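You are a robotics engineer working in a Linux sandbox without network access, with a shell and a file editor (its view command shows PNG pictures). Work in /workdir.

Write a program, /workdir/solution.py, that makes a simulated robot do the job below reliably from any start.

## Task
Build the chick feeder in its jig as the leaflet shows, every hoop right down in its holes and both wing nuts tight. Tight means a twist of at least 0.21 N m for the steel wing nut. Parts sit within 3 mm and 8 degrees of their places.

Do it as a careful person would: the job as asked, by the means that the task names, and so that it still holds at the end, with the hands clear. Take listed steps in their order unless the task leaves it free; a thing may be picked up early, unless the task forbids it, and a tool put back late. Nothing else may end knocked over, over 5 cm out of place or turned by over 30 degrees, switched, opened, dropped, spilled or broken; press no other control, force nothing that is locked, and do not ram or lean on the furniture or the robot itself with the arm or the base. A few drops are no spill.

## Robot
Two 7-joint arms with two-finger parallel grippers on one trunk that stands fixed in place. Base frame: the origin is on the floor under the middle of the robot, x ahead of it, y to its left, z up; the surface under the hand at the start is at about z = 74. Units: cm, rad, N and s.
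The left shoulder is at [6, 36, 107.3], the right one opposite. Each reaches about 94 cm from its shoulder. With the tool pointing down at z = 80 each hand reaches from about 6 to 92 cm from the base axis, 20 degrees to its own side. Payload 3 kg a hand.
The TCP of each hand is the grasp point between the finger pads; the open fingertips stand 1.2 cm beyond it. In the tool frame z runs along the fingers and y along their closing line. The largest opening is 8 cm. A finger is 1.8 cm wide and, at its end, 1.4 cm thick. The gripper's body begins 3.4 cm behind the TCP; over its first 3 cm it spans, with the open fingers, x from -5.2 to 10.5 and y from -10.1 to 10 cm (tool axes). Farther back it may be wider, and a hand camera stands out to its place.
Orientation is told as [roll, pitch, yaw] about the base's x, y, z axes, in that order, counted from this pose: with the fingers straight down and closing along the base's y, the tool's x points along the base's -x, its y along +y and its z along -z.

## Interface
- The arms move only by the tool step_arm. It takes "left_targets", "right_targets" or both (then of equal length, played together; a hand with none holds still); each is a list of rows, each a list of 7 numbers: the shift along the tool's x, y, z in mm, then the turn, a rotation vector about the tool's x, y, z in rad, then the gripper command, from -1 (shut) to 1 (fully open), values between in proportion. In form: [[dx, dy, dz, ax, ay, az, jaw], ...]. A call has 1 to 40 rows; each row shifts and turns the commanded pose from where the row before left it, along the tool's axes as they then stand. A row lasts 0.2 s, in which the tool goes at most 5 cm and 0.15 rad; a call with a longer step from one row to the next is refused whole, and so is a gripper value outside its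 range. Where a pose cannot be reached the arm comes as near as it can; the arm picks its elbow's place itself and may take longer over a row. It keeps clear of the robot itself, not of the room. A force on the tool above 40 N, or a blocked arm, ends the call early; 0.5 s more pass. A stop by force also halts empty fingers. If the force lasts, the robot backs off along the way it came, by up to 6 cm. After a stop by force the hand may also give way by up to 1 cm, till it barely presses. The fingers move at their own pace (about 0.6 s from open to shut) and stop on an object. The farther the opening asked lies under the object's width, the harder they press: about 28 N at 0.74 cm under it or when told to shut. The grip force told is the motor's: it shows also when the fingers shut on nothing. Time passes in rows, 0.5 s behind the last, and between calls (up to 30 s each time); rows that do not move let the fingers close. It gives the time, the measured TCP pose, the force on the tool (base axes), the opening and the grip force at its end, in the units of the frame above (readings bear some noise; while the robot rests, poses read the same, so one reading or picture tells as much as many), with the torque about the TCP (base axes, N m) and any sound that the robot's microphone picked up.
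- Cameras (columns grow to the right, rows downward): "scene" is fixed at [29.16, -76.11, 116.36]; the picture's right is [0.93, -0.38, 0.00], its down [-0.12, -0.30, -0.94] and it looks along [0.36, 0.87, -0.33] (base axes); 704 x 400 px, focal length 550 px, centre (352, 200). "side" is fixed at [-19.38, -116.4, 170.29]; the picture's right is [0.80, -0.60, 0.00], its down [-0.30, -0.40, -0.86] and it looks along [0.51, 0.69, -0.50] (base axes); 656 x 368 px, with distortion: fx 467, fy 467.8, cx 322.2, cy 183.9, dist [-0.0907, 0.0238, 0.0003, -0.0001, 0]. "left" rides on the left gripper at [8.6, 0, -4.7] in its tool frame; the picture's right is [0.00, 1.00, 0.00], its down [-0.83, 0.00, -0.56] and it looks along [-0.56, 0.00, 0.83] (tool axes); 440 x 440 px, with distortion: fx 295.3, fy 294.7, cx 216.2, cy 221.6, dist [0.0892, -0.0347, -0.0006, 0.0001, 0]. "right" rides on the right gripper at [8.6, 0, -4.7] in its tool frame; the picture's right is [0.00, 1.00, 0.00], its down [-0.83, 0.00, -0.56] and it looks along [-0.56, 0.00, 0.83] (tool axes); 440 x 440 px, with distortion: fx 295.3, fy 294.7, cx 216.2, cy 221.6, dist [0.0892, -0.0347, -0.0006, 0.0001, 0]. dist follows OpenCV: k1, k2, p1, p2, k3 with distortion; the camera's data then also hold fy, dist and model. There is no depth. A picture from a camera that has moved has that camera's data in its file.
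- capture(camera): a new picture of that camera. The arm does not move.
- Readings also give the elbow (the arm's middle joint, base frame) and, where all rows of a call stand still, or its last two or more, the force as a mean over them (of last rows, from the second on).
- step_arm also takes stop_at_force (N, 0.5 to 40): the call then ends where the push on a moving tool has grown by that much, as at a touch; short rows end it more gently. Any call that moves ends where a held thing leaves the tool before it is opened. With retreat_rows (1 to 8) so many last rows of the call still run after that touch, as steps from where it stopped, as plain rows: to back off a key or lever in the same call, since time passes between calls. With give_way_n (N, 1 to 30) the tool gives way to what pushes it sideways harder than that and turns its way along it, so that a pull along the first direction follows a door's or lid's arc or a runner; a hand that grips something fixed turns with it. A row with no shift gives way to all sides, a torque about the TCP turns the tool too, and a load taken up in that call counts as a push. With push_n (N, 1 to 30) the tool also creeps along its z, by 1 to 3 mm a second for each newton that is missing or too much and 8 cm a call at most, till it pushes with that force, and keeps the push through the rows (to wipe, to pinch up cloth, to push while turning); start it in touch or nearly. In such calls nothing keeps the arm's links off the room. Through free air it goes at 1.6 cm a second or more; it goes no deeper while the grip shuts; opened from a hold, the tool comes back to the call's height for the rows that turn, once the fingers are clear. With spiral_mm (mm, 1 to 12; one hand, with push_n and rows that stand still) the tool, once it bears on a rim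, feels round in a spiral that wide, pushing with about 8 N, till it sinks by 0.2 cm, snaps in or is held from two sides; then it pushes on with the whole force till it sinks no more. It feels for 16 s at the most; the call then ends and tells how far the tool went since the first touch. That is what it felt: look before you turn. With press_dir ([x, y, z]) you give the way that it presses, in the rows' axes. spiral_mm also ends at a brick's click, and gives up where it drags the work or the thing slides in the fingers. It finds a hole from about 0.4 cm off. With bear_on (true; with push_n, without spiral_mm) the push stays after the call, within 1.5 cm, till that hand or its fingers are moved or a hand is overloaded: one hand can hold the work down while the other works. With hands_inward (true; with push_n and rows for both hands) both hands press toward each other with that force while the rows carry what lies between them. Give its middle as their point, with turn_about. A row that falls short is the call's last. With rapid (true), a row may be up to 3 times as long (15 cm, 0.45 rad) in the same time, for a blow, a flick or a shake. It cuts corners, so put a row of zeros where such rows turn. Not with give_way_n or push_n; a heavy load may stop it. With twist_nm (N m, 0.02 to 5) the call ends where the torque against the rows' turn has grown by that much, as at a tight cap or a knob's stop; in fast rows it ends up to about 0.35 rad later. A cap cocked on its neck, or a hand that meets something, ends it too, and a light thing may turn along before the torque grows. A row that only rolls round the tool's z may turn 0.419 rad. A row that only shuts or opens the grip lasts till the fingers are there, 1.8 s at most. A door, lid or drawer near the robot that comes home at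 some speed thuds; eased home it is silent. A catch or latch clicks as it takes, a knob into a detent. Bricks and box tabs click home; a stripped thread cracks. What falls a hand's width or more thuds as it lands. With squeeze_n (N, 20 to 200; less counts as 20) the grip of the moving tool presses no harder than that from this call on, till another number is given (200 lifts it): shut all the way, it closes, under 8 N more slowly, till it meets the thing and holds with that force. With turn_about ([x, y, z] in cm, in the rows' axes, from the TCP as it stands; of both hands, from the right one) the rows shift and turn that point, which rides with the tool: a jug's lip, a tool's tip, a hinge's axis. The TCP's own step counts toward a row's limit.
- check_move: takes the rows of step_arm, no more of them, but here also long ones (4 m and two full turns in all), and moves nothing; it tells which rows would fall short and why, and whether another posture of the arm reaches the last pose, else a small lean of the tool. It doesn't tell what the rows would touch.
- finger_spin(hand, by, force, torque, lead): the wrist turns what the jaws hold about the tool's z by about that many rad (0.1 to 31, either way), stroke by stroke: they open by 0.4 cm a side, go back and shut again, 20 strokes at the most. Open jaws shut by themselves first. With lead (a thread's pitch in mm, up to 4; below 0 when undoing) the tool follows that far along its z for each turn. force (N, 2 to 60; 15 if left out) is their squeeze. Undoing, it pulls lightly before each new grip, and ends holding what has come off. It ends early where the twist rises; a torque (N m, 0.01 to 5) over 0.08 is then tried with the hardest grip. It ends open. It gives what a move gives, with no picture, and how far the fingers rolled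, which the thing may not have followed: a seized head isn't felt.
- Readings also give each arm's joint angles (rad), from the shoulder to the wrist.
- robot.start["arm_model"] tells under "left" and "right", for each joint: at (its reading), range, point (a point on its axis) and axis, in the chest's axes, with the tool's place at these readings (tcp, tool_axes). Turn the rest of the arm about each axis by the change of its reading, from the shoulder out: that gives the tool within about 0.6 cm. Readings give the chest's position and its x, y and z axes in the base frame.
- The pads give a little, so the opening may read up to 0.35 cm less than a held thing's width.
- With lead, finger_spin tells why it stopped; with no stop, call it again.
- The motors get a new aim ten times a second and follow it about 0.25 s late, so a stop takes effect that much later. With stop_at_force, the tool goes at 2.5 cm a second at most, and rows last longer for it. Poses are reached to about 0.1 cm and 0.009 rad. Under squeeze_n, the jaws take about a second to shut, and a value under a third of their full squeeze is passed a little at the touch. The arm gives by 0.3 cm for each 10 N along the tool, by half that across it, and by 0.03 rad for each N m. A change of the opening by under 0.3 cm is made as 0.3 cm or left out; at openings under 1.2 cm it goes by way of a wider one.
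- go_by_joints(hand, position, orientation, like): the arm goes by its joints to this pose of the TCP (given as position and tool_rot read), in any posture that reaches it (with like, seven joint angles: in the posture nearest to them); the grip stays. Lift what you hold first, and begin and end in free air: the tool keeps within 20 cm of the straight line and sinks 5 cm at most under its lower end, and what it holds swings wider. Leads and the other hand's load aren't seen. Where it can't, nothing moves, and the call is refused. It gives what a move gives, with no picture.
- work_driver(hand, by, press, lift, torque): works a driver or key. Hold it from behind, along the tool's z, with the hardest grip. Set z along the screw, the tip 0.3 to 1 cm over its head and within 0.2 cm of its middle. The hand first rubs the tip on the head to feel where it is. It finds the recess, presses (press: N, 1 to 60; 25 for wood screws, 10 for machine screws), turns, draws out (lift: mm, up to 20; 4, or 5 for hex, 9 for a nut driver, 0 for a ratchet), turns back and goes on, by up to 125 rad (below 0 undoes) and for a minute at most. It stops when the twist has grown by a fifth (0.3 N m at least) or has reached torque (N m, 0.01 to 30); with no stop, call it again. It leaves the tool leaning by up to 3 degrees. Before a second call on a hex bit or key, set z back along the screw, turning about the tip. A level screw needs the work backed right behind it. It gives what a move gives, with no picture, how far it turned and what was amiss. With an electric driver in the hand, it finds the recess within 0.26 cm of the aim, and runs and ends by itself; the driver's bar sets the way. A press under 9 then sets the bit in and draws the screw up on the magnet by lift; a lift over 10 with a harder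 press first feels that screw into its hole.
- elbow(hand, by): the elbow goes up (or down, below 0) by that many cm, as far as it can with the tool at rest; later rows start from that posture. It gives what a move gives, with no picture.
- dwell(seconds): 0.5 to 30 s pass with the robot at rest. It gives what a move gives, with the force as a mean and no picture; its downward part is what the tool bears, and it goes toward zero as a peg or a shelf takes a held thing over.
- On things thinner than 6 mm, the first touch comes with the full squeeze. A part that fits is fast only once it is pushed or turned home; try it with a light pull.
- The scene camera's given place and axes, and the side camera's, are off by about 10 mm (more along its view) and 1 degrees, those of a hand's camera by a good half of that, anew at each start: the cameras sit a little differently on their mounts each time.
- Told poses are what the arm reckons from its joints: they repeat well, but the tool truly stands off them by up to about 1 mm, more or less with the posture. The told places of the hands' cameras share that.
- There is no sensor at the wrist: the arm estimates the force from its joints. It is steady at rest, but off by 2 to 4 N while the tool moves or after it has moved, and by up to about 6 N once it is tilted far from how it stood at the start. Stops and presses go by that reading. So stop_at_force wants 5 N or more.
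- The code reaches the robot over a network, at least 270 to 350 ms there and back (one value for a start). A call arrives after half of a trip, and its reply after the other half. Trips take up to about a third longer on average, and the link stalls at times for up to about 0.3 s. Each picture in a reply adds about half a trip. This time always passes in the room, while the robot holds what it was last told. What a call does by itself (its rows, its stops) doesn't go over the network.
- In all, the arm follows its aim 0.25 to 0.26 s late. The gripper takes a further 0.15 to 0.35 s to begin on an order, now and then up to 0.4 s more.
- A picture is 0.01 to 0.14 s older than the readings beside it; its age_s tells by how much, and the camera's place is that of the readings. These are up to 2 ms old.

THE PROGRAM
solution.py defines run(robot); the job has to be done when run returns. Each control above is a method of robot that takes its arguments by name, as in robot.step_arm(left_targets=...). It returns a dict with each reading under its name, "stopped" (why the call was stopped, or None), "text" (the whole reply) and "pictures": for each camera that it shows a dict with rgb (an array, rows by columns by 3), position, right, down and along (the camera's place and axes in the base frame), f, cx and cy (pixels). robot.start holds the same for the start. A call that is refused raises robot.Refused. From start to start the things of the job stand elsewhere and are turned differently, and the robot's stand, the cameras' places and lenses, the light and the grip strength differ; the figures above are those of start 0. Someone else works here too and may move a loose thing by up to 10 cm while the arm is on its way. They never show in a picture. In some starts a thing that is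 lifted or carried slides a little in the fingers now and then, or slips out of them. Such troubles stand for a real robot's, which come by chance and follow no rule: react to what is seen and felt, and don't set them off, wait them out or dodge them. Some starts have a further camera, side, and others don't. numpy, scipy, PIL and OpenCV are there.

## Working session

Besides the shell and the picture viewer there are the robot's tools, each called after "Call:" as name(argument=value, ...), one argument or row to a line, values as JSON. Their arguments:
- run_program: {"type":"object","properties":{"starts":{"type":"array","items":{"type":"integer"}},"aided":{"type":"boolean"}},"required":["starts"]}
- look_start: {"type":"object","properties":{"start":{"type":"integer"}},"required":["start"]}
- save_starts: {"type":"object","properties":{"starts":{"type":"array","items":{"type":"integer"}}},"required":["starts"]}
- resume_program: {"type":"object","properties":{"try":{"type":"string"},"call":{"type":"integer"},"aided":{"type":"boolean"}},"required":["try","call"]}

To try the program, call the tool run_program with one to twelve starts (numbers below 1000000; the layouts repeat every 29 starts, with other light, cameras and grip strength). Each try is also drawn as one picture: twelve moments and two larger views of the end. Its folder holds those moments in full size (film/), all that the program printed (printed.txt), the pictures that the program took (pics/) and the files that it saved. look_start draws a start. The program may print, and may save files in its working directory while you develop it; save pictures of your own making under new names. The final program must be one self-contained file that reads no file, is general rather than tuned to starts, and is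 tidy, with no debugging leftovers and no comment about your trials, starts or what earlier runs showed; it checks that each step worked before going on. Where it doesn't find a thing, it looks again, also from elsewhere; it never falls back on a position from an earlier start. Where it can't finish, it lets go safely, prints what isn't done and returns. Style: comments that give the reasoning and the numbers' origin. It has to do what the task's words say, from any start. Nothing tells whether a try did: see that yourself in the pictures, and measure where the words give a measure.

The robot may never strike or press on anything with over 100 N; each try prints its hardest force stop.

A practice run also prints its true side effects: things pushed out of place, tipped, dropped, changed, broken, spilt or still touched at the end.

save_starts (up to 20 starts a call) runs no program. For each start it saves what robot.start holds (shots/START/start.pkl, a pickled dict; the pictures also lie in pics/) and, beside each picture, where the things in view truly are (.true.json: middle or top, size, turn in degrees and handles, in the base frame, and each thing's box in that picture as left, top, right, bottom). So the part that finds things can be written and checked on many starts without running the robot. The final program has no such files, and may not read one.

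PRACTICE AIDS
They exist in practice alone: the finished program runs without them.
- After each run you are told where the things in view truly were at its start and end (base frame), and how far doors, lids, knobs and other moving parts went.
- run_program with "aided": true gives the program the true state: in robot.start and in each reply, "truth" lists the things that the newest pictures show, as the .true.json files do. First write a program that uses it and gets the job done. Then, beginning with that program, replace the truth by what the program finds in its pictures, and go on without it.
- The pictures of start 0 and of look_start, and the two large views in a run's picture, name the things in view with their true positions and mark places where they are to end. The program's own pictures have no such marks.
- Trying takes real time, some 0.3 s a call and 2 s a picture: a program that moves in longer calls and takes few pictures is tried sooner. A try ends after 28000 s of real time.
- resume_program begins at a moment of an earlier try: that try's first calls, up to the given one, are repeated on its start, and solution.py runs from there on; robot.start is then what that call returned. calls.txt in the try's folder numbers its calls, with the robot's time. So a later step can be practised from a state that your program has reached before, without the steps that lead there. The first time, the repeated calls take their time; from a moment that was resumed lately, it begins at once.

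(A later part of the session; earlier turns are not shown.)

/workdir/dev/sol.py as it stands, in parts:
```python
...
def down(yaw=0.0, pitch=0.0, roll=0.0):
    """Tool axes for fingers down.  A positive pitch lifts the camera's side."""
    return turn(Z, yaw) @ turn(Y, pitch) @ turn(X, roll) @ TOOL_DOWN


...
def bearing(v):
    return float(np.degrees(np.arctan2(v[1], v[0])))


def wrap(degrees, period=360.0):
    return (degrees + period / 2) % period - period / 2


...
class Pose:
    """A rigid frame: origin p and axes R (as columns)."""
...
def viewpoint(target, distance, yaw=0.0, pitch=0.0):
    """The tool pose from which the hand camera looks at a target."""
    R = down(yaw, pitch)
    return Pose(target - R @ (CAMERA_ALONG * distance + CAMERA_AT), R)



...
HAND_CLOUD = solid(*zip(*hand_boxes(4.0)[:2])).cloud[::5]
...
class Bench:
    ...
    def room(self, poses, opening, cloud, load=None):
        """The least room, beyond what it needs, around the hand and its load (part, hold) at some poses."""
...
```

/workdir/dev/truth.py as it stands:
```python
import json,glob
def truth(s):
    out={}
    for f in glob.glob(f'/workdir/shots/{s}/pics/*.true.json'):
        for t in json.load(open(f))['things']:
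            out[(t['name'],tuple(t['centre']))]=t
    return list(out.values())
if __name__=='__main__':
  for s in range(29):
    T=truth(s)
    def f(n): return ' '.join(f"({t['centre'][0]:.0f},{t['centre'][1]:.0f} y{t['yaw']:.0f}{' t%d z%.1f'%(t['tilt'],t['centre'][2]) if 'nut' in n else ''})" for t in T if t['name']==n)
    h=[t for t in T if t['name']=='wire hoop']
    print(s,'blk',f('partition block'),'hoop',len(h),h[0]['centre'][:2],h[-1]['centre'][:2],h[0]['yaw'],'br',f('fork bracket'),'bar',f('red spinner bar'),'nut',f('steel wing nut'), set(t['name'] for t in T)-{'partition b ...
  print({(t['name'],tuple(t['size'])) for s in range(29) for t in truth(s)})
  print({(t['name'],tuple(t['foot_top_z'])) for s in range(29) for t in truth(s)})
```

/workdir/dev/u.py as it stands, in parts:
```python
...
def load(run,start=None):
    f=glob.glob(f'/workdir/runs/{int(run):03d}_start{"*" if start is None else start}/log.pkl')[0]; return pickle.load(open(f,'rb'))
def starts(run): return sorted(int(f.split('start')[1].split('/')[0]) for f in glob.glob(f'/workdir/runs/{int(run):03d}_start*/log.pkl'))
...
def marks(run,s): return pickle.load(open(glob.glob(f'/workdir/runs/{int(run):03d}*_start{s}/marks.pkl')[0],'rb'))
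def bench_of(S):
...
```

```bash
cd /workdir; grep -n "HAND_CLOUD" -B12 -A3 src/10_base.py src/20_view.py src/35_parts.py | cut -c1-200 | head -60; diff src_v6/60_handle.py src/60_handle.py | head -60; diff src_v6/50_bench.py src/50_bench.py; grep -h STUCK runs/039*/notes.txt | cut -c1-150; grep -h "out of reach" runs/039_start151/calls.txt | head -3
```

```text
src/35_parts.py-122-    """The hand in its tool frame: boxes, and the room that each should keep around it."""
src/35_parts.py-123-    half = opening / 2
src/35_parts.py-124-    boxes = [([-0.9, half, -0.6], [0.9, half + 1.4, FINGERTIP], 0.12),
src/35_parts.py-125-             ([-1.1, half + 0.4, -1.3], [1.1, half + 1.85, -0.6], 0.15), ([-1.1, half + 0.6, -3.4], [1.1, half + 2.5, -1.3], 0.15)]
src/35_parts.py-126-    boxes += [([x0, -y1, z0], [x1, -y0, z1], room) for (x0, y0, z0), (x1, y1, z1), room in boxes]
src/35_parts.py-127-    boxes += [([-2.2, -10.2, -6], [2.2, 10.2, -3.4], 0.5), ([-3.0, -10.2, -11], [3.0, 10.2, -6], 0.5),   # body
src/35_parts.py-128-              ([-5.2, -2.2, -8.7], [-2.8, 2.2, -4.4], 0.4),                                              # box on its back
src/35_parts.py-129-              ([8.2, -1.5, -7], [10.3, 1.5, -3.7], 0.4), ([2, -1.5, -10], [11.3, 1.5, -5.2], 0.4),       # camera, stalk
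src/35_parts.py-130-              ([-4.5, -8, -17], [8, 8, -11], 0.6), ([-8, -8, -28], [8, 8, -17], 1.0)]                    # wrist
src/35_parts.py-131-    return [np.array(column, float) for column in zip(*boxes)]
src/35_parts.py-132-
src/35_parts.py-133-
src/35_parts.py:134:HAND_CLOUD = solid(*zip(*hand_boxes(4.0)[:2])).cloud[::5]
src/35_parts.py-135-
src/35_parts.py-136-
src/35_parts.py-137-def box_gaps(points, low, high):
57c57
<                     3.0, (1.3, 1.95), BRACKET_HEIGHT - SLOT_BOTTOM + 0.65),
---
>                     3.0, (1.3, 1.95), BRACKET_HEIGHT - SLOT_BOTTOM + 0.65, True),
302,308c302,310
< def watch_from(bench, hand, target):
<     """Brings the other hand to where it sees what this one holds from the side."""
<     other, cloud = bench.other(hand), bench.cloud()
<     poses = [viewpoint(target, distance, -other.sign * yaw, pitch) for distance in (24, 28)
<              for yaw, pitch in ((52, -26), (40, -24), (62, -20), (45, -14))]
<     blockers = bench.blockers([bench.trough])
<     usable = [pose for pose in poses if other.slack(pose) > 2 and bench.room([pose], 8, cloud) > 1]
---
> def watch_from(bench, hand, thing, seat):
>     """Brings the other hand to where it sees a thing in its seat from the side; of a long thing, the near end."""
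>     other = bench.other(hand)
>     target = hand.trough(seat.p - [9 * hand.sign * (thing.name == "bar"), 0, 1.5])
>     cloud = np.vstack([bench.cloud(), hand.pose(HAND_CLOUD), hand.pose(HAND_CLOUD) - 4 * Z])
>     poses = [viewpoint(target, distance, -other.sign * yaw, pitch) for distance in (28, 30, 33, 36)
>              for yaw, pitch in ((52, -26), (40, -24), (62, -20), (30, -26))]
>     blockers = bench.blockers([bench.trough, thing])
>     usable = [pose for pose in poses if other.slack(pose) > 2 and bench.room([pose], 8, cloud) > 0.5]
312c314
<     if norm(pose.p - other.aim.p) > 4:
---
>     if norm(pose.p - other.aim.p) > 4 or bench.room([other.aim], 8, cloud) < 0:
314c316
<         bench.travel(other, pose, polite=False, within=12)   # the robot stops it short of the working arm
---
>         bench.travel(other, pose, polite=False, within=8)   # the robot may keep it farther from the working arm
392a395,396
>         if hand.wound_up:
>             break
426c430
<     for _ in range(2):
---
>     for _ in range(3):
428c432
<         watcher = watch_from(bench, hand, hand.trough(seat.p) - 1.5 * Z) if handling.watched else None
---
>         watcher = watch_from(bench, hand, thing, seat) if handling.watched else None
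430a435,436
>         if hand.twisted:
>             bench.park(hand)
471,472c477,479
<     point, shift, angle = {"hoop": (-HOOP_DROP * Z, 0.3, 10), "bracket": (0 * Z, 0.3, 3),
<                            "partition": (-2.4 * Z, 0.3, 6), "bar": (0 * Z, 0.4, 180)}[thing.name]
---
>     # Bare steel shows 0.65 of its outline and more, the red bar 0.94.
>     point, shift, angle, enough = {"hoop": (-HOOP_DROP * Z, 0.3, 10, 0.55), "bracket": (0 * Z, 0.3, 2.5, 0.55),
>                                    "partition": (-2.4 * Z, 0.3, 6, 0.55), "bar": (0 * Z, 0.4, 180, 0.8)}[thing.name]
475c482
<         if share < 0.65:                 # perhaps only a poor point of view
---
>         if share < enough + 0.1:         # perhaps only a poor point of view
478c485
<         if share < 0.55:
---
>         if share < enough:
534c541
85c85
<         cloud, load = self.cloud(), hand.held and (hand.held.part, hand.hold)
---
>         cloud, load = np.vstack([self.cloud(), self.other(hand).pose(HAND_CLOUD)]), hand.held and (hand.held.part, hand.hold)
122,123c122
<         if hand.twisted and not hand.held:
<             hand.untwist()
---
>         hand.untwist()
 535 #79 STUCK right out of reach at [ 51.04 -20.53 111.03] for [ 51.344 -19.909  92.366] [-0.246 -0.504  0.543  2.538  0.562  0.679 -0.588]  reach, a
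 369 #55 STUCK right out of reach at [ 48.69  -1.24 110.31] for [46.404  1.386 92.292] [ 0.976 -0.211 -0.291  2.372 -0.042  0.522 -0.058] ight hand ou
 265 #47 STUCK right out of reach at [ 46.46  -8.53 112.67] for [46.471 -8.576 92.46 ] [-0.089 -0.529  0.66   2.492  0.478  0.67  -0.267] right hand o
 236 #41 STUCK right out of reach at [ 46.26 -13.72 110.41] for [ 46.379 -13.73   92.46 ] [-0.236 -0.644  0.721  2.594  0.703  0.693 -0.518] ht hand o
 369 #59 STUCK right out of reach at [ 46.49 -19.98 108.25] for [ 46.482 -19.942  92.242] [ 0.248 -0.552  0.131  2.731  0.264  0.522 -0.347] ight hand
 320 #50 STUCK right out of reach at [ 52.48  -4.94 110.36] for [51.419 -3.677 92.358] [-1.649  0.281  2.253  2.334 -0.372  0.555  0.215] right hand o
 393 #61 STUCK right out of reach at [ 46.36  -8.65 110.28] for [46.363 -8.653 92.358] [ 0.11  -0.449  0.492  2.552  0.326  0.553 -0.155] t hand out o
 206 #40 STUCK left out of reach at [ 19.54 -21.59  82.6 ] for [ 16.668 -23.657  85.136] [ 0.609  0.663  0.757  2.065 -1.054  0.698 -1.428] orce: 0.1
 224 #41 STUCK right out of reach at [ 46.44  -8.59 112.99] for [46.407 -8.666 92.464] [-0.197 -0.581  0.75   2.48   0.583  0.714 -0.342] ght hand out
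 382 #58 STUCK right out of reach at [ 46.94  -4.8  110.47] for [46.388 -3.709 92.412] [ 0.41  -0.316  0.25   2.459 -0.03   0.567  0.241] nd out of re
 314 #48 STUCK right out of reach at [ 50.95 -10.32  95.3 ] for [51.456  1.375 92.33 ] [ 0.372  0.028  0.169  2.419 -0.358  0.559  1.117] ach, approac
```

```bash
cd /workdir; grep -n "STOP.*40\|STOP.*force on\|STOP.*blocked" runs/03[4-8]*/notes.txt | cut -c1-220 | head
```

```text
runs/035_start12/notes.txt:7: 145 #31 STOP stopped in row 9 (left hand): the force on the tool changed by as much as was asked; the commanded pose now li [57.2  25.85 79.29] F[ 1.5 -1.6  3. ]
runs/035_start15/notes.txt:7: 135 #31 STOP stopped in row 10 (left hand): the force on the tool changed by as much as was asked; the commanded pose now l [48.61 21.39 79.28] F[-1.6 -1.7  2.1]
runs/036_start124/notes.txt:6: 141 #29 STOP stopped in row 9 (left hand): the force on the tool changed by as much as was asked; the commanded pose now li [72.73  0.19 75.25] F[-0.3 -0.3  1.2]
runs/036_start124/notes.txt:14: 181 #34 STOP stopped in row 10 (left hand): the force on the tool changed by as much as was asked; the commanded pose now l [39.77 -0.24 75.25] F[ 1.2 -1.5  1.4]
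runs/036_start124/notes.txt:24: 239 #41 STOP stopped in row 10 (right hand): the force on the tool changed by as much as was asked; the commanded pose now  [ 78.42 -27.72  75.35] F[ 0.7 -1.2  2.3]
runs/036_start124/notes.txt:39: 306 #50 STOP stopped in row 9 (left hand): the force on the tool changed by as much as was asked; the commanded pose now li [64.15  3.61 82.23] F[-1.3 -0.9  0.7]
runs/036_start124/notes.txt:108: 516 #88 STOP stopped in row 8 (left hand): the force on the tool changed by as much as was asked; the commanded pose now li [62.83  2.31 83.36] F[-0.1 -1.6  1.1]
runs/036_start124/notes.txt:125: 562 #97 STOP stopped in row 8 (left hand): the force on the tool changed by as much as was asked; the commanded pose now li [62.77 -0.5  83.31] F[-0.9 -0.6  0.7]
runs/036_start124/notes.txt:228: 901 #154 STOP stopped in row 5 (left hand): the force on the tool changed by as much as was asked; the commanded pose now li [64.05 14.83 77.94] F[ 0.5 -0.1  0.7]
runs/036_start124/notes.txt:351:1688 #190 STOP stopped in row 11 (right hand): the force on the tool changed by as much as was asked; the commanded pose now  [64.08 -1.48 84.95] F[ 0.4 -0.2  2.4]
```

```bash
cd /workdir; cat src/10_base.py src/35_parts.py | cut -c1-220; cat dev/u.py
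```

```text
"""Builds the chick feeder in its jig, in the leaflet's order: two partitions,
eight hoops, two fork brackets, two wing nuts, the spinner bar.

Everything is found with the hand cameras, which are first calibrated on the
trough's hole pattern.  Lengths are in cm and angles in degrees unless noted.
The parts' sizes were measured in rectified close-ups; the hand's come from the
robot's description and from pictures of it.
"""
import copy
import functools
import itertools
from dataclasses import dataclass

import cv2
import numpy as np
from scipy.ndimage import map_coordinates
from scipy.optimize import least_squares, minimize
from scipy.spatial import cKDTree
from scipy.spatial.transform import Rotation

X, Y, Z = np.eye(3)
TOOL_DOWN = np.diag([-1.0, 1.0, -1.0])   # the tool's axes at roll = pitch = yaw = 0
CAMERA_AT = np.array([8.6, 0.0, -4.7])   # the hand camera, in the tool frame
CAMERA_ALONG = np.array([-0.5635, 0.0, 0.8261])
SHOULDER = {"left": np.array([6.0, 36.0, 107.3]), "right": np.array([6.0, -36.0, 107.3])}
PARKING = np.array([40.0, 42.0])         # where the left hand waits; the right one opposite
BENCH = 74.0                             # as told; the trough's measured height refines it
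FINGERTIP = 1.2                          # beyond the TCP


class Trouble(Exception):
    """A step did not work and cannot be mended."""


class Mishap(Exception):
    """Something went wrong with a thing in a way that another try may mend."""

    def __init__(self, thing, what):
        super().__init__(f"the {thing.name} {what}")
        self.thing = thing


# ------------------------------------------------------------------ geometry

def turn(axis, degrees):
    return Rotation.from_rotvec(np.radians(degrees) * np.asarray(axis, float)).as_matrix()


def down(yaw=0.0, pitch=0.0, roll=0.0):
    """Tool axes for fingers down.  A positive pitch lifts the camera's side."""
    return turn(Z, yaw) @ turn(Y, pitch) @ turn(X, roll) @ TOOL_DOWN


def heading(degrees):
    return turn(Z, degrees) @ X


def bearing(v):
    return float(np.degrees(np.arctan2(v[1], v[0])))


def wrap(degrees, period=360.0):
    return (degrees + period / 2) % period - period / 2


def norm(v):
    return np.linalg.norm(v, axis=-1)


def unit(v):
    return v / norm(v)[..., None]


def at_height(p, z):
    return np.array([p[0], p[1], z], float)


def want(value, enough, weight=1.0):
    """A cost that is nothing where a margin is enough and rises ever faster below."""
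    return weight * max(enough - value, 0) ** 2


def angle_between(a, b):
    return np.degrees(Rotation.from_matrix(a.T @ b).magnitude())


class Pose:
    """A rigid frame: origin p and axes R (as columns)."""

    def __init__(self, p, R=np.eye(3)):
        self.p, self.R = np.array(p, float), np.array(R, float)

    def __call__(self, points):
        return np.asarray(points, float) @ self.R.T + self.p

    def __matmul__(self, other):
        return Pose(self(other.p), self.R @ other.R)

    def inv(self):
        return Pose(-self.R.T @ self.p, self.R.T)

    def shifted(self, d):
        return Pose(self.p + d, self.R)

    def turned(self, axis, degrees, about):
        R = turn(axis, degrees)
        return Pose(about + R @ (self.p - about), R @ self.R)

    def nudged(self, v):
        """Shifted by v[:3] and turned by the rotation vector v[3:] (rad), in its own axes."""
        return self @ Pose(v[:3], Rotation.from_rotvec(v[3:6]).as_matrix())

    @property
    def yaw(self):
        return bearing(self.R[:, 0])


def flat(p, yaw):
    return Pose(p, turn(Z, yaw))



# ----------------------------------------------------------------- the parts

def box_corners(low, high):
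    pick = np.array(list(itertools.product((False, True), repeat=3)))
    return np.where(pick, high[:, None], low[:, None])


class Part:
    """A shape: its outline for the cameras, and boxes (low, high) and their surface points for planning."""

    def __init__(self, outline, boxes, opaque=True):
        self.outline, self.opaque = outline, opaque
        self.boxes = np.array(boxes, float)
        clouds = []
        for low, high in self.boxes:
            axes = [np.linspace(a, b, int(np.ceil((b - a) / 0.7)) + 1) for a, b in zip(low, high)]
            grid = np.stack(np.meshgrid(*axes), -1).reshape(-1, 3)
            clouds.append(grid[((grid == low) | (grid == high)).any(1)])
        self.cloud = np.vstack(clouds)

    def solids(self, pose):
        return [(pose, low, high) for low, high in self.boxes] if self.opaque else []


def solid(*boxes):
    return Part(Outline(*(cuboid(low, high) for low, high in boxes)), boxes)


def ring(centre, radius, faces, pieces=12):
    corners = [centre + radius * heading(360 * i / pieces) for i in range(pieces + 1)]
    return Outline(*(edge(a, b, faces((a + b) / 2 - centre)) for a, b in zip(corners, corners[1:])))


# Partition: origin in the middle of its top edge, x along that edge.
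PARTITION_HEIGHT = 4.8
PARTITION = solid(([-2.7, -0.08, -PARTITION_HEIGHT], [2.7, 0.08, 0]))
# Its block: origin on the bench, x across the two slots.
BLOCK = solid(([-4, -3.5, 0], [4, 3.5, 2]))
BLOCK_PLACES = [flat([x, 0, 5.6], 90) for x in (-2, 2)]

# Hoop: origin on the wire's axis in the middle of its flat top, x toward a leg.
HOOP_LEG, HOOP_DROP = 3.45, 5.6
HOOP_BENDS = [[-HOOP_LEG, 0, -HOOP_DROP], [-HOOP_LEG, 0, -1.98], [-1.33, 0, 0],
              [1.33, 0, 0], [HOOP_LEG, 0, -1.98], [HOOP_LEG, 0, -HOOP_DROP]]
HOOP_WIRE = Outline(*(edge(a, b, radius=0.15) for a, b in zip(HOOP_BENDS, HOOP_BENDS[1:])))
HOOP_TIPS = Outline(*(edge([3.59 * k, -0.06, -HOOP_DROP], [3.59 * k, 0.06, -HOOP_DROP], (k * X, k * X), spacing=0.02)
                      for k in (-1, 1)))
HOOP = Part(Outline(HOOP_WIRE, HOOP_TIPS), [(p - 0.13, p + 0.13) for p in HOOP_WIRE.points[::3]], opaque=False)
# Their rack: origin on the bench, x along the row.
RACK = solid(([-13, -4.75, 0], [13, 4.75, 1.8]))
RACK_PLACES = [flat([(i - 3.5) * 3.2, 0, 6.2], 90) for i in range(8)]

# Bracket: origin under its hole, x away from the upright.
UPRIGHT, SLOT_BOTTOM, BRACKET_HEIGHT = -4.17, 10.9, 12.4
FORK = [[2, 0.2], [2, 11], [1.15, BRACKET_HEIGHT], [0.5, BRACKET_HEIGHT], [0.28, 11.9], [0.28, SLOT_BOTTOM]]
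BRACKET = Part(Outline(prism([[UPRIGHT - 0.1, k * y, z] for k in (1, -1) for y, z in FORK[::k]], 0.2 * X, ribs=False),
                       cuboid([UPRIGHT - 0.1, -2, 0], [1.83, 2, 0.2]), ring(0.2 * Z, 0.35, lambda out: (Z, Z))),
               [([UPRIGHT - 0.1, -2, 0], [1.83, 2, 0.2]), ([UPRIGHT - 0.1, -2, 0], [UPRIGHT + 0.1, 2, SLOT_BOTTOM]),
                ([UPRIGHT - 0.1, -1.5, SLOT_BOTTOM], [UPRIGHT + 0.1, -0.4, BRACKET_HEIGHT]),
                ([UPRIGHT - 0.1, 0.4, SLOT_BOTTOM], [UPRIGHT + 0.1, 1.5, BRACKET_HEIGHT])])

# Bar: origin in its middle, x along it.
BAR_HALF, PIN_RADIUS = 0.85, 0.2
BAR = Part(Outline(cuboid([-12, -BAR_HALF, -BAR_HALF], [12, BAR_HALF, BAR_HALF], 0.3),
                   *(edge([12.1 * k, 0, 0], [13.3 * k, 0, 0], radius=PIN_RADIUS) for k in (-1, 1))),
           [([-12, -BAR_HALF, -BAR_HALF], [12, BAR_HALF, BAR_HALF]), ([-13.4, -0.1, -0.1], [13.4, 0.1, 0.1])])

# Wing nut: origin in the middle of its base, x along the wings.
NUT_RADIUS, NUT_BODY, NUT_HEIGHT, WING_REACH, WING_LEVEL = 0.7, 0.97, 2.0, 1.54, 1.3
WING = np.array([[0.68, 0, 0.33], [1.2, 0, 0.55], [WING_REACH, 0, WING_LEVEL], [1.47, 0, 1.8], [1.3, 0, 1.98],
                 [0.84, 0, 1.92], [0.55, 0, NUT_BODY]])
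WINGS = [prism(WING * [k, 1, 1] - 0.13 * Y, 0.26 * Y, 0.15, ribs=False) for k in (-1, 1)]
NUT_RIMS = Outline(ring(0 * Z, NUT_RADIUS, lambda out: (out, -Z), 20), ring(NUT_BODY * Z, NUT_RADIUS, lambda out: (out, Z), 20))
NUT = Part(Outline(*(wing.where(np.abs(wing.points[:, 0]) + wing.points[:, 2].clip(NUT_BODY) > NUT_RADIUS + NUT_BODY) for wing in WINGS),
                   NUT_RIMS, ring(0 * Z, 0.31, lambda out: (-Z, -Z)), ring(NUT_BODY * Z, 0.31, lambda out: (Z, Z)),
                   edge(0.05 * Z, 0.9 * Z, radius=NUT_RADIUS, spacing=0.12)),
           [([-0.62, -0.3, 0], [0.62, 0.3, NUT_BODY]), ([-0.3, -0.62, 0], [0.3, 0.62, NUT_BODY]),
            ([0.8, -0.13, 0.65], [1.4, 0.13, 1.9]), ([-1.4, -0.13, 0.65], [-0.8, 0.13, 1.9])])
NUT_PIECES = [NUT_RIMS.points] + [wing.points for wing in WINGS]
NUT_SPOT = solid(([-1.7, -1.7, 0], [1.7, 1.7, NUT_HEIGHT]))   # a nut that has not been seen closely yet

# Leaflet: an A3 sheet that leans back; origin in the middle of its lower edge, x along it, z up the sheet.
LEAFLET_LEAN = 27.0
LEAFLET = Part(Outline(edge([-21, 0, 0], [21, 0, 0], spacing=0.6),
                       *(edge([x, 0, 0], [x, 0, 20], spacing=0.6) for x in (-21, 21))),
               [([-21, 0, 0], [21, 0.2, 29.7])])

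# Trough in its jig: origin in the middle at the rim's height, x along it to the robot's left.
RIM = 5.35                               # above the bench
FLOOR, END_PLATE, STUD_TOP = -3.68, -3.85, -2.15
GUIDE, STUD = 5.6, 16.55
HOLE_PITCH, HOLE_SPAN, HOLE_DIAMETER = 2.8, 6.9, 0.45
HOLES = np.array([[(i - 3.5) * HOLE_PITCH, side * HOLE_SPAN / 2, 0] for i in range(8) for side in (-1, 1)])
TROUGH_HALF = Outline(edge([-11.8, 4.137, 0], [11.8, 4.137, 0], (Z, Y), spacing=0.5),
                      edge([-11.8, 2.785, 0], [11.8, 2.785, 0], (Z, -Y), spacing=0.5),
                      edge([12.01, -2.5, 0], [12.01, 2.5, 0], (Z, -X)), edge([12.18, -3.9, 0], [12.18, 3.9, 0], (Z, X)),
                      edge([12.18, -4, END_PLATE], [12.18, 4, END_PLATE], (X, X), spacing=0.15),
                      *(edge([12.18, 4.137 * k, -3.6], [12.18, 4.137 * k, -0.2], (X, k * Y)) for k in (-1, 1)),
                      edge([18.98, -4.7, END_PLATE], [18.98, 4.7, END_PLATE], (Z, Z)),
                      *(edge([13, y, END_PLATE], [18.7, y, END_PLATE], (Z, Z)) for y in (-4.99, 4.99)),
                      edge([STUD, 0, -3.5], [STUD, 0, -2.3], radius=0.3, spacing=0.05),
                      *(ring(hole, 0.24, lambda out: (Z, Z), 8) for hole in HOLES[::2]))
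TROUGH_BOXES = [([-12.1, 2.85, FLOOR], [12.1, 4.1, 0]), ([12.04, -4.1, FLOOR], [12.17, 4.1, 0]),
                ([-20.6, 5.1, -RIM], [20.6, 6.6, -3.15]), ([19.1, -6.6, -RIM], [20.6, 6.6, -3.15]),
                ([0, -6.6, -RIM], [20.6, 6.6, -4.0])]
TROUGH = Part(Outline(TROUGH_HALF, TROUGH_HALF.placed(flat([0, 0, 0], 180))),
              TROUGH_BOXES + [([-x1, -y1, z0], [-x0, -y0, z1]) for (x0, y0, z0), (x1, y1, z1) in TROUGH_BOXES])
FEEDER = solid(([-12.6, -3.6, 0], [12.6, 3.6, 4.6]), ([-12.6, -2, 0], [12.6, 2, 8.6]))   # all that will stand on it

PARTS = {"partition": PARTITION, "block": BLOCK, "hoop": HOOP, "rack": RACK, "bracket": BRACKET,
         "nut": NUT, "bar": BAR, "leaflet": LEAFLET}
STOCK = {"block": ("partition", BLOCK_PLACES), "rack": ("hoop", RACK_PLACES)}


def leaning(hoop, degrees):
    """A hoop's pose with the same tips, leaning by some angle."""
    return Pose(hoop(-HOOP_DROP * Z), turn(Z, hoop.yaw) @ turn(X, degrees)) @ Pose(HOOP_DROP * Z)


def hand_boxes(opening):
    """The hand in its tool frame: boxes, and the room that each should keep around it."""
    half = opening / 2
    boxes = [([-0.9, half, -0.6], [0.9, half + 1.4, FINGERTIP], 0.12),
             ([-1.1, half + 0.4, -1.3], [1.1, half + 1.85, -0.6], 0.15), ([-1.1, half + 0.6, -3.4], [1.1, half + 2.5, -1.3], 0.15)]
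    boxes += [([x0, -y1, z0], [x1, -y0, z1], room) for (x0, y0, z0), (x1, y1, z1), room in boxes]
    boxes += [([-2.2, -10.2, -6], [2.2, 10.2, -3.4], 0.5), ([-3.0, -10.2, -11], [3.0, 10.2, -6], 0.5),   # body
              ([-5.2, -2.2, -8.7], [-2.8, 2.2, -4.4], 0.4),                                              # box on its back
              ([8.2, -1.5, -7], [10.3, 1.5, -3.7], 0.4), ([2, -1.5, -10], [11.3, 1.5, -5.2], 0.4),       # camera, stalk
              ([-4.5, -8, -17], [8, 8, -11], 0.6), ([-8, -8, -28], [8, 8, -17], 1.0)]                    # wrist
    return [np.array(column, float) for column in zip(*boxes)]


HAND_CLOUD = solid(*zip(*hand_boxes(4.0)[:2])).cloud[::5]


def box_gaps(points, low, high):
    """For each box, its distance from the nearest of some points; negative if one is inside."""
    if not len(points):
        return np.full(len(low), np.inf)
    out = np.maximum(low[:, None] - points, points - high[:, None])
    return (norm(np.maximum(out, 0)) + np.minimum(out.max(2), 0)).min(1)

import sys,pickle,glob,cv2,numpy as np
sys.path.insert(0,'/workdir/dev')
from sol import *
from truth import truth
import sol; sol.note=lambda t:print(t); sol.mark=lambda *a:None
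np.set_printoptions(suppress=True,precision=3,linewidth=200)
def load(run,start=None):
    f=glob.glob(f'/workdir/runs/{int(run):03d}_start{"*" if start is None else start}/log.pkl')[0]; return pickle.load(open(f,'rb'))
def starts(run): return sorted(int(f.split('start')[1].split('/')[0]) for f in glob.glob(f'/workdir/runs/{int(run):03d}_start*/log.pkl'))
def mont(ims,cols,out='/workdir/dev/a.png'):
    ims=[cv2.cvtColor(i,cv2.COLOR_GRAY2BGR) if i.ndim==2 else i for i in ims]
    h=max(i.shape[0] for i in ims); w=max(i.shape[1] for i in ims)
    ims=[cv2.copyMakeBorder(i,0,h-i.shape[0],0,w-i.shape[1],0) for i in ims]
    while len(ims)%cols: ims.append(ims[0]*0)
    cv2.imwrite(out,np.vstack([np.hstack(ims[i:i+cols]) for i in range(0,len(ims),cols)]))
def V(l,mount=None):
    p,R,o=l.get('at') or (l['p'],l['R'],l['open'])
    return View(l['pic'],l['mount'] if mount is None else mount,l['open'],l.get('hues'),[(Pose(p,R),a,b) for a,b,_ in zip(*hand_boxes(o))])
def draw(v,pts=(),sc=1.,box=None,txt='',gam=.8,pts2=()):
    im=v.rgb[:,:,::-1]; x0=y0=0
    if box is not None:
        x0,y0,x1,y1=[int(b) for b in box]; im=cv2.getRectSubPix(np.ascontiguousarray(im),(x1-x0,y1-y0),((x0+x1-1)/2,(y0+y1-1)/2))
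    im=cv2.resize(im,None,fx=sc,fy=sc,interpolation=cv2.INTER_CUBIC if sc>=1 else cv2.INTER_AREA)
    im=(255*(im/255.)**gam).astype(np.uint8)
    for P,col in ((pts,(0,255,0)),(pts2,(0,0,255))):
      if len(P):
        for u in v.project(np.array(P).reshape(-1,3)):
            c=(u-[x0,y0]+.5)*sc-.5; cv2.circle(im,(int(c[0]*16),int(c[1]*16)),12,col,-1,cv2.LINE_AA,4)
    if txt: cv2.putText(im,txt,(3,13),0,.45,(0,255,255),1)
    return im
def around(v,p,half): u=v.project(p); return (u[0]-half,u[1]-half,u[0]+half,u[1]+half)
def grid(v,o,ex,ey,w,h,res=.02,step=.5,gam=.75,txt=''):
    nx,ny=int(w/res/2),int(h/res/2)
    a,b=np.meshgrid(np.arange(-nx,nx+1)*res,-np.arange(-ny,ny+1)*res)
    im=v.sample(v.rgb,np.array(o)+a[...,None]*ex+b[...,None]*ey)[:,:,::-1]; im=(255*(im/255.)**gam).astype(np.uint8).copy()
    for i in range(-60,61):
        for j in range(-60,61):
            u,t=int(round(i*step/res+nx)),int(round(-j*step/res+ny))
            if 0<=u<=2*nx and 0<=t<=2*ny: cv2.circle(im,(u,t),2 if (i%2==0 and j%2==0) else 1,(0,0,255) if i==0 or j==0 else (0,255,0),-1)
    if txt: cv2.putText(im,txt,(3,13),0,.45,(0,255,255),1)
    return im
def TT(l): return Pose(*l['trough'])
def tr(run,s,name): return [t for t in pickle.load(open(f'/workdir/runs/{int(run):03d}_start{s}/truth.pkl','rb')) if t['name']==name]
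def drawo(v,o,sc=1,box=None,txt='',boxes=(),anywhere=False,gam=.8):
    idx=edge_profiles(v,o,1,boxes,anywhere)[0]; return draw(v,o.points[idx],sc,box,txt,gam)
def survey_views(run,s):
    L=load(run,s)
    if run==10:
        M=pickle.load(open('/workdir/dev/m10.pkl','rb')); return [V(l,M[s,l['side']][0]) for l in L if l['tag']=='survey'],flat(*M[s,'left'][1:])
    return [V(l) for l in L if l['tag']=='survey'],TT(L[-1])
def hues_of(run,s,side,T,mount):
    shots=[V(l,mount) for l in load(run,s) if l['side']==side and l['tag'] in('cal','calibrate')]
    ar=patch(Pose([0,0,-RIM]),24,16,.5); areas=patch(Pose([0,0,FLOOR]),11,2,.5),ar[np.abs(ar[...,1])>8][None]
    return [np.median(np.vstack([v.sample(v.hue,T(a))[v.shows(v.project(T(a)))] for v in shots]),axis=0) for a in areas]
def survey2(run,s):
    vs,T=survey_views(run,s)
    for side,part in (('right',vs[:4]),('left',vs[4:])):
        m=Rotation.from_matrix((part[0].told.inv()@part[0].cam).R).as_rotvec(); m=np.r_[(part[0].told.inv()@part[0].cam).p,m]
        h=hues_of(run,s,side,T,m)
        for v in part: v.hues=h
    return vs,T
class FakeRobot:
    class Refused(Exception): pass
    start=pickle.load(open('/workdir/shots/0/start.pkl','rb'))
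def marks(run,s): return pickle.load(open(glob.glob(f'/workdir/runs/{int(run):03d}*_start{s}/marks.pkl')[0],'rb'))
def bench_of(S):
    _pq=lambda P: None if P is None else Pose(*P)
    B=Bench(FakeRobot()); B.height=S['height']
    for n,p,P,_,seat,tight in S['things']: t=B.add(n,getattr(sol,p),_pq(P)); t.seat=_pq(seat)
    for t,row in zip(B.things,S['things']): t.holder=None if row[3] is None else B.things[row[3]]
    B.trough=next(t for t in B.things if t.name=='trough')
    for h,d in zip(B.hands,S['hands']):
        h.mount=np.array(d['mount']); h.trough=_pq(d['trough']); h.hues=[np.array(x) for x in d['hues']]; h.aim=h.pose=_pq(d['aim']); h.jaw=d['jaw']
        h.held=None if d['held'] is None else B.things[d['held']]; h.hold=_pq(d['hold'])
    return B
def why(B,h,tool,opening,without=()):
    rooms={f'{t.name}':round(B.room([tool.shifted(r*Z) for r in (0,2,5)],opening,t.pose(t.part.cloud)),2) for t in sorted(B.standing(without),key=lambda t:-B.room([tool.shifted(r*Z) for r in (0,2,5)],opening,t.pose(t.part.cloud)))}
    return 'slack %.1f %.1f'%(h.slack(tool),h.slack(tool.shifted(7*Z))),{k:float(v) for k,v in rooms.items() if v<0.9}
```

```bash
cd /workdir; grep -n "STOP" runs/038_start136/notes.txt | grep -v "as much as was asked" | cut -c1-220; T=$(grep "STOP" runs/038_start136/notes.txt | grep -v "as much as was asked" | head -1 | awk '{print $1}'); awk -v t=$T '$1>t-14 && $1<t+8' runs/038_start136/trace.txt | cut -c1-150
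cat > dev/t13.py <<'E'
from u import *
import collections
# where did the watcher really end up, relative to the working hand, in the good runs?
rows=[]
for s in starts(38):
    L=load(38,s)
    for l in L:
        if l.get('at') and l['tag']=='look_at_work':
            W=Pose(l['p'],l['R']); H=Pose(*l['at'][:2]); sg=1 if l['side']=='left' else -1
            B=bench_of(marks(38,s)[0]) if not rows else B
            rows.append([*(W.p-H.p)*[1,sg,1], sg*(bearing(W.R[:,1])-90), np.degrees(np.arccos(-W.R[2,2])), B.room([W],8,H(HAND_CLOUD)), cKDTree(H(HAND_CLOUD)).query(W(HAND_CLOUD))[0].min()])
rows=np.array(rows); print(len(rows)); print(np.percentile(rows,[0,5,25,50,75,95,100],axis=0).round(1))
print(collections.Counter((round(wrap(r[3])),round(r[4])) for r in rows).most_common(8))
E
cd dev; python3 t13.py
```

```text
17: 190 #34 STOP stopped in row 27 (left hand): the held thing left the tool; the commanded pose is now the measured one [44.67  6.63 79.11] F[-4.3 -1.  -1.5]
54: 346 #57 STOP stopped in row 11 (right hand): the force on the tool passed its limit at 40 N (the readings are from after th [ 58.86 -11.86  91.46] F[ 0.2 -1.1  1.2]
427:1804 #209 STOP stopped in row 6 (right hand): the held thing left the tool; the commanded pose is now the measured one [ 82.6  -22.74  94.83] F[-0.6 -0.2 -0.1]
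 176.6 l [44.89  7.26 75.49] [-0.2 -0.1  0.7] o4.18 F[-0.1 -0.6 -0.4] M[-0.2   0.12 -0.04] settle<take<pick<stand_up
 180.3 l [44.89  7.24 75.19] [ 0.  -0.1  0.7] o4.18 F[-2.3 -1.4 -0.1] M[ 0.03 -0.21 -0.04] press<take<pick<stand_up
 182.3 l [44.9   7.24 75.19] [ 0.  -0.1  0.7] o2.83 F[-2.3 -2.2 -0.1] M[ 0.1  -0.17 -0.02] grip<take<pick<stand_up
 184.2 l [44.89  7.32 77.15] [ 0.  -0.1  0.7] o2.83 F[-2.6 -0.8 -1.9] M[ 0.09 -0.2  -0.11] move<pick<stand_up<<lambda>
 190.4 l [44.67  6.63 79.11] [  -0.6   56.3 -131.9] o0.00 F[-4.3 -1.  -1.5] M[ 0.1  -0.11 -0.08] travel<set_down<stand_up<<lambda>
 196.9 l [45.3  -0.54 99.67] [-0.1 26.1  0.1] o8.00 F[ 0.1 -0.4 -1.1] M[ 0.19  0.2  -0.34] travel<overview<find_again<dev_find_againTraceback (most recent call last):
  File "/workdir/dev/t13.py", line 10, in <module>
    B=bench_of(marks(38,s)[0]) if not rows else B
      ~~~~~~~~^^^^^^^^^^^^^^^^
  File "/workdir/dev/u.py", line 71, in bench_of
    B.trough=next(t for t in B.things if t.name=='trough')
             ~~~~^^^^^^^^^^^^^^^^^^^^^^^^^^^^^^^^^^^^^^^^^
StopIteration
```

```bash
cd /workdir; awk '$1>334 && $1<356' runs/038_start136/trace.txt | cut -c1-150; cd dev; sed -i 's/marks(38,s)\[0\]/marks(38,s)[3]/' t13.py; python3 t13.py
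```

```text
 336.0 l [53.67 36.72 77.86] [  0.1   0.1 -16.9] o0.15 F[-0.5 -0.9 -0.4] M[-0.07  0.02 -0.01] grip<take<pick<build_in
 338.0 l [53.68 36.73 79.84] [  0.1   0.1 -16.8] o0.15 F[-0.5  0.1 -1.7] M[-0.1  -0.01 -0.12] move<pick<build_in<<lambda>
 342.3 l [63.84 -2.74 84.9 ] [ 0.   0.1 -0.2] o0.15 F[ 0.3 -1.4 -0.2] M[ 0.08  0.01 -0.09] travel<insert<build_in<<lambda>
 346.2 r [ 58.86 -11.86  91.46] [  0.5 -19.2  60.7] o7.98 F[ 0.2 -1.1  1.2] M[0.01 0.12 0.12] travel<watch_from<insert<build_in
 350.4 l [64.   -2.53 83.31] [-0.1  0.1  0.3] o0.15 F[-0.2 -0.5  0. ] M[-0.1  -0.07  0.07] feel_in<insert<build_in<<lambda>
 353.5 l [63.94 -2.59 82.75] [-0.2  1.   0.3] o0.15 F[-0.2 -0.6 -0.8] M[-0.07  0.06 -0.09] settle<feel_in<insert<build_in
378
[[-10.6   8.5   4.6 -60.8  19.2  -2.9   0. ]
 [ -8.3   8.6   5.6 -52.3  21.1  -2.3   0.1]
 [ -6.8   8.7   6.4 -52.1  25.6  -1.5   0.2]
 [ -5.5   8.8   6.8 -52.   25.8  -1.4   0.3]
 [ -5.4   9.    7.9 -51.8  25.9  -1.    0.3]
 [ -5.3  16.8   9.  -43.8  26.1   2.5   3.8]
 [ -5.   17.9  10.  -42.8  26.3   3.    5.1]]
[((-52, 26), 283), ((-52, 25), 32), ((-44, 22), 19), ((-43, 21), 17), ((-50, 25), 6), ((-61, 19), 3), ((-48, 24), 3), ((-49, 25), 3)]
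```

```bash
cd /workdir/dev; cat > t13.py <<'E'
from u import *
B=bench_of(marks(38,136)[3])
for wy,wp in((0,0),(0,16),(0,-16),(180,0)):
  H=Pose([60,0,85],down(wy,wp)); target=np.array([60,0,78.2])
  print(wy,wp)
  for yaw,pitch in((52,-26),(40,-24),(62,-20),(45,-14),(45,-26)):
    print('  ',yaw,pitch,[round(float(B.room([viewpoint(target,d,yaw,pitch)],8,np.vstack([H(HAND_CLOUD)]))),1) for d in(24,26,28,30,33)],[round(float(B.room([viewpoint(target,d,yaw,pitch)],8,np.vstack([H(HAND_CLOUD),H(HAND_CLOUD)-4*Z]))),1) for d in(24,26,28,30,33)])
E
python3 t13.py; grep -c . ../runs/039_start155/notes.txt; grep "hold hoop\|hold part\|hold bar\|probe" ../runs/039_start155/notes.txt | cut -c1-110 | sed -n '1,8p;40,48p'; grep -c probe ../runs/039_start155/notes.txt ../runs/038_start13[679]/notes.txt
```

```text
0 0
   52 -26 [-1.6, -1.2, 0.4, 2.3, 3.0] [-1.6, -1.2, 0.4, 2.2, 3.0]
   40 -24 [-1.4, -1.1, 0.4, 1.5, 3.0] [-1.5, -1.1, 0.0, 1.3, 3.0]
   62 -20 [-3.0, -1.7, -0.3, 0.7, 2.9] [-3.0, -1.7, -0.4, 0.7, 2.9]
   45 -14 [-5.3, -3.6, -2.0, -1.5, -0.3] [-5.3, -3.6, -2.0, -1.5, -0.5]
   45 -26 [-1.6, -1.3, 0.3, 2.3, 3.0] [-1.6, -1.3, 0.3, 2.1, 3.0]
0 16
   52 -26 [0.4, 1.6, 2.7, 3.0, 3.0] [0.1, 1.6, 2.7, 3.0, 3.0]
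   40 -24 [0.1, 1.3, 2.6, 3.0, 3.0] [0.1, 1.3, 2.6, 3.0, 3.0]
   62 -20 [-1.5, -0.9, 0.2, 2.1, 3.0] [-1.7, -0.9, 0.2, 2.1, 3.0]
   45 -14 [-1.8, -0.9, -0.0, 1.0, 3.0] [-1.8, -0.9, -0.0, 1.0, 3.0]
   45 -26 [0.7, 1.8, 2.9, 3.0, 3.0] [0.3, 1.8, 2.9, 3.0, 3.0]
0 -16
   52 -26 [-2.8, -2.3, -0.8, 0.9, 3.0] [-3.3, -2.3, -0.8, 0.9, 3.0]
   40 -24 [-4.5, -2.9, -1.5, -1.1, -0.0] [-4.5, -2.9, -1.8, -1.2, -0.0]
   62 -20 [-3.4, -2.5, -0.9, 0.3, 2.3] [-3.4, -3.9, -1.5, 0.1, 2.0]
   45 -14 [-4.4, -3.6, -3.5, -3.2, -1.7] [-4.4, -3.6, -3.5, -3.2, -2.4]
   45 -26 [-4.2, -2.8, -1.1, 0.2, 1.6] [-4.2, -2.8, -1.2, 0.1, 1.6]
180 0
   52 -26 [-0.9, 0.8, 2.2, 3.0, 3.0] [-1.3, -0.7, 0.5, 1.9, 3.0]
   40 -24 [-1.6, -0.3, 1.2, 2.4, 3.0] [-1.6, -1.5, -0.4, 1.2, 3.0]
   62 -20 [-2.7, -1.6, -0.1, 1.2, 2.8] [-2.7, -1.6, -0.4, 0.5, 2.7]
   45 -14 [-5.4, -3.7, -2.1, -1.5, 0.1] [-5.4, -3.7, -2.1, -1.5, 0.0]
   45 -26 [-0.5, 0.7, 2.1, 3.0, 3.0] [-1.3, -0.7, 0.4, 1.8, 3.0]
460
 329 #53 hold partition 0.80 [-0.03 -0.01  0.06] [-0.4  0.9 -0.2]
 333 #55 hold partition 0.78 [-0.03  0.01 -0.05] [ 0.2 -0.9  0.1]
 340 #55 probe [0. 0. 0.] False 0.39 F [1.8 0.7 0. ]
 382 #62 hold partition 0.72 [-0.02  0.01 -0.05] [0.1 1.2 0.1]
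 387 #64 hold partition 0.76 [ 0.05 -0.01  0.06] [-0.6  0.7 -0.3]
 394 #64 probe [0. 0. 0.] False 0.48 F [-1.3 -1.7 -0.7]
 433 #71 hold hoop 0.91 [ 0.02 -0.01  0.07] [ 0.1 -0.7 -0.1]
 436 #73 hold hoop 0.89 [-0.14 -0.    0.04] [-0.2 -1.6 -0.1]
../runs/039_start155/notes.txt:17
../runs/038_start136/notes.txt:15
../runs/038_start137/notes.txt:15
../runs/038_start139/notes.txt:20
```

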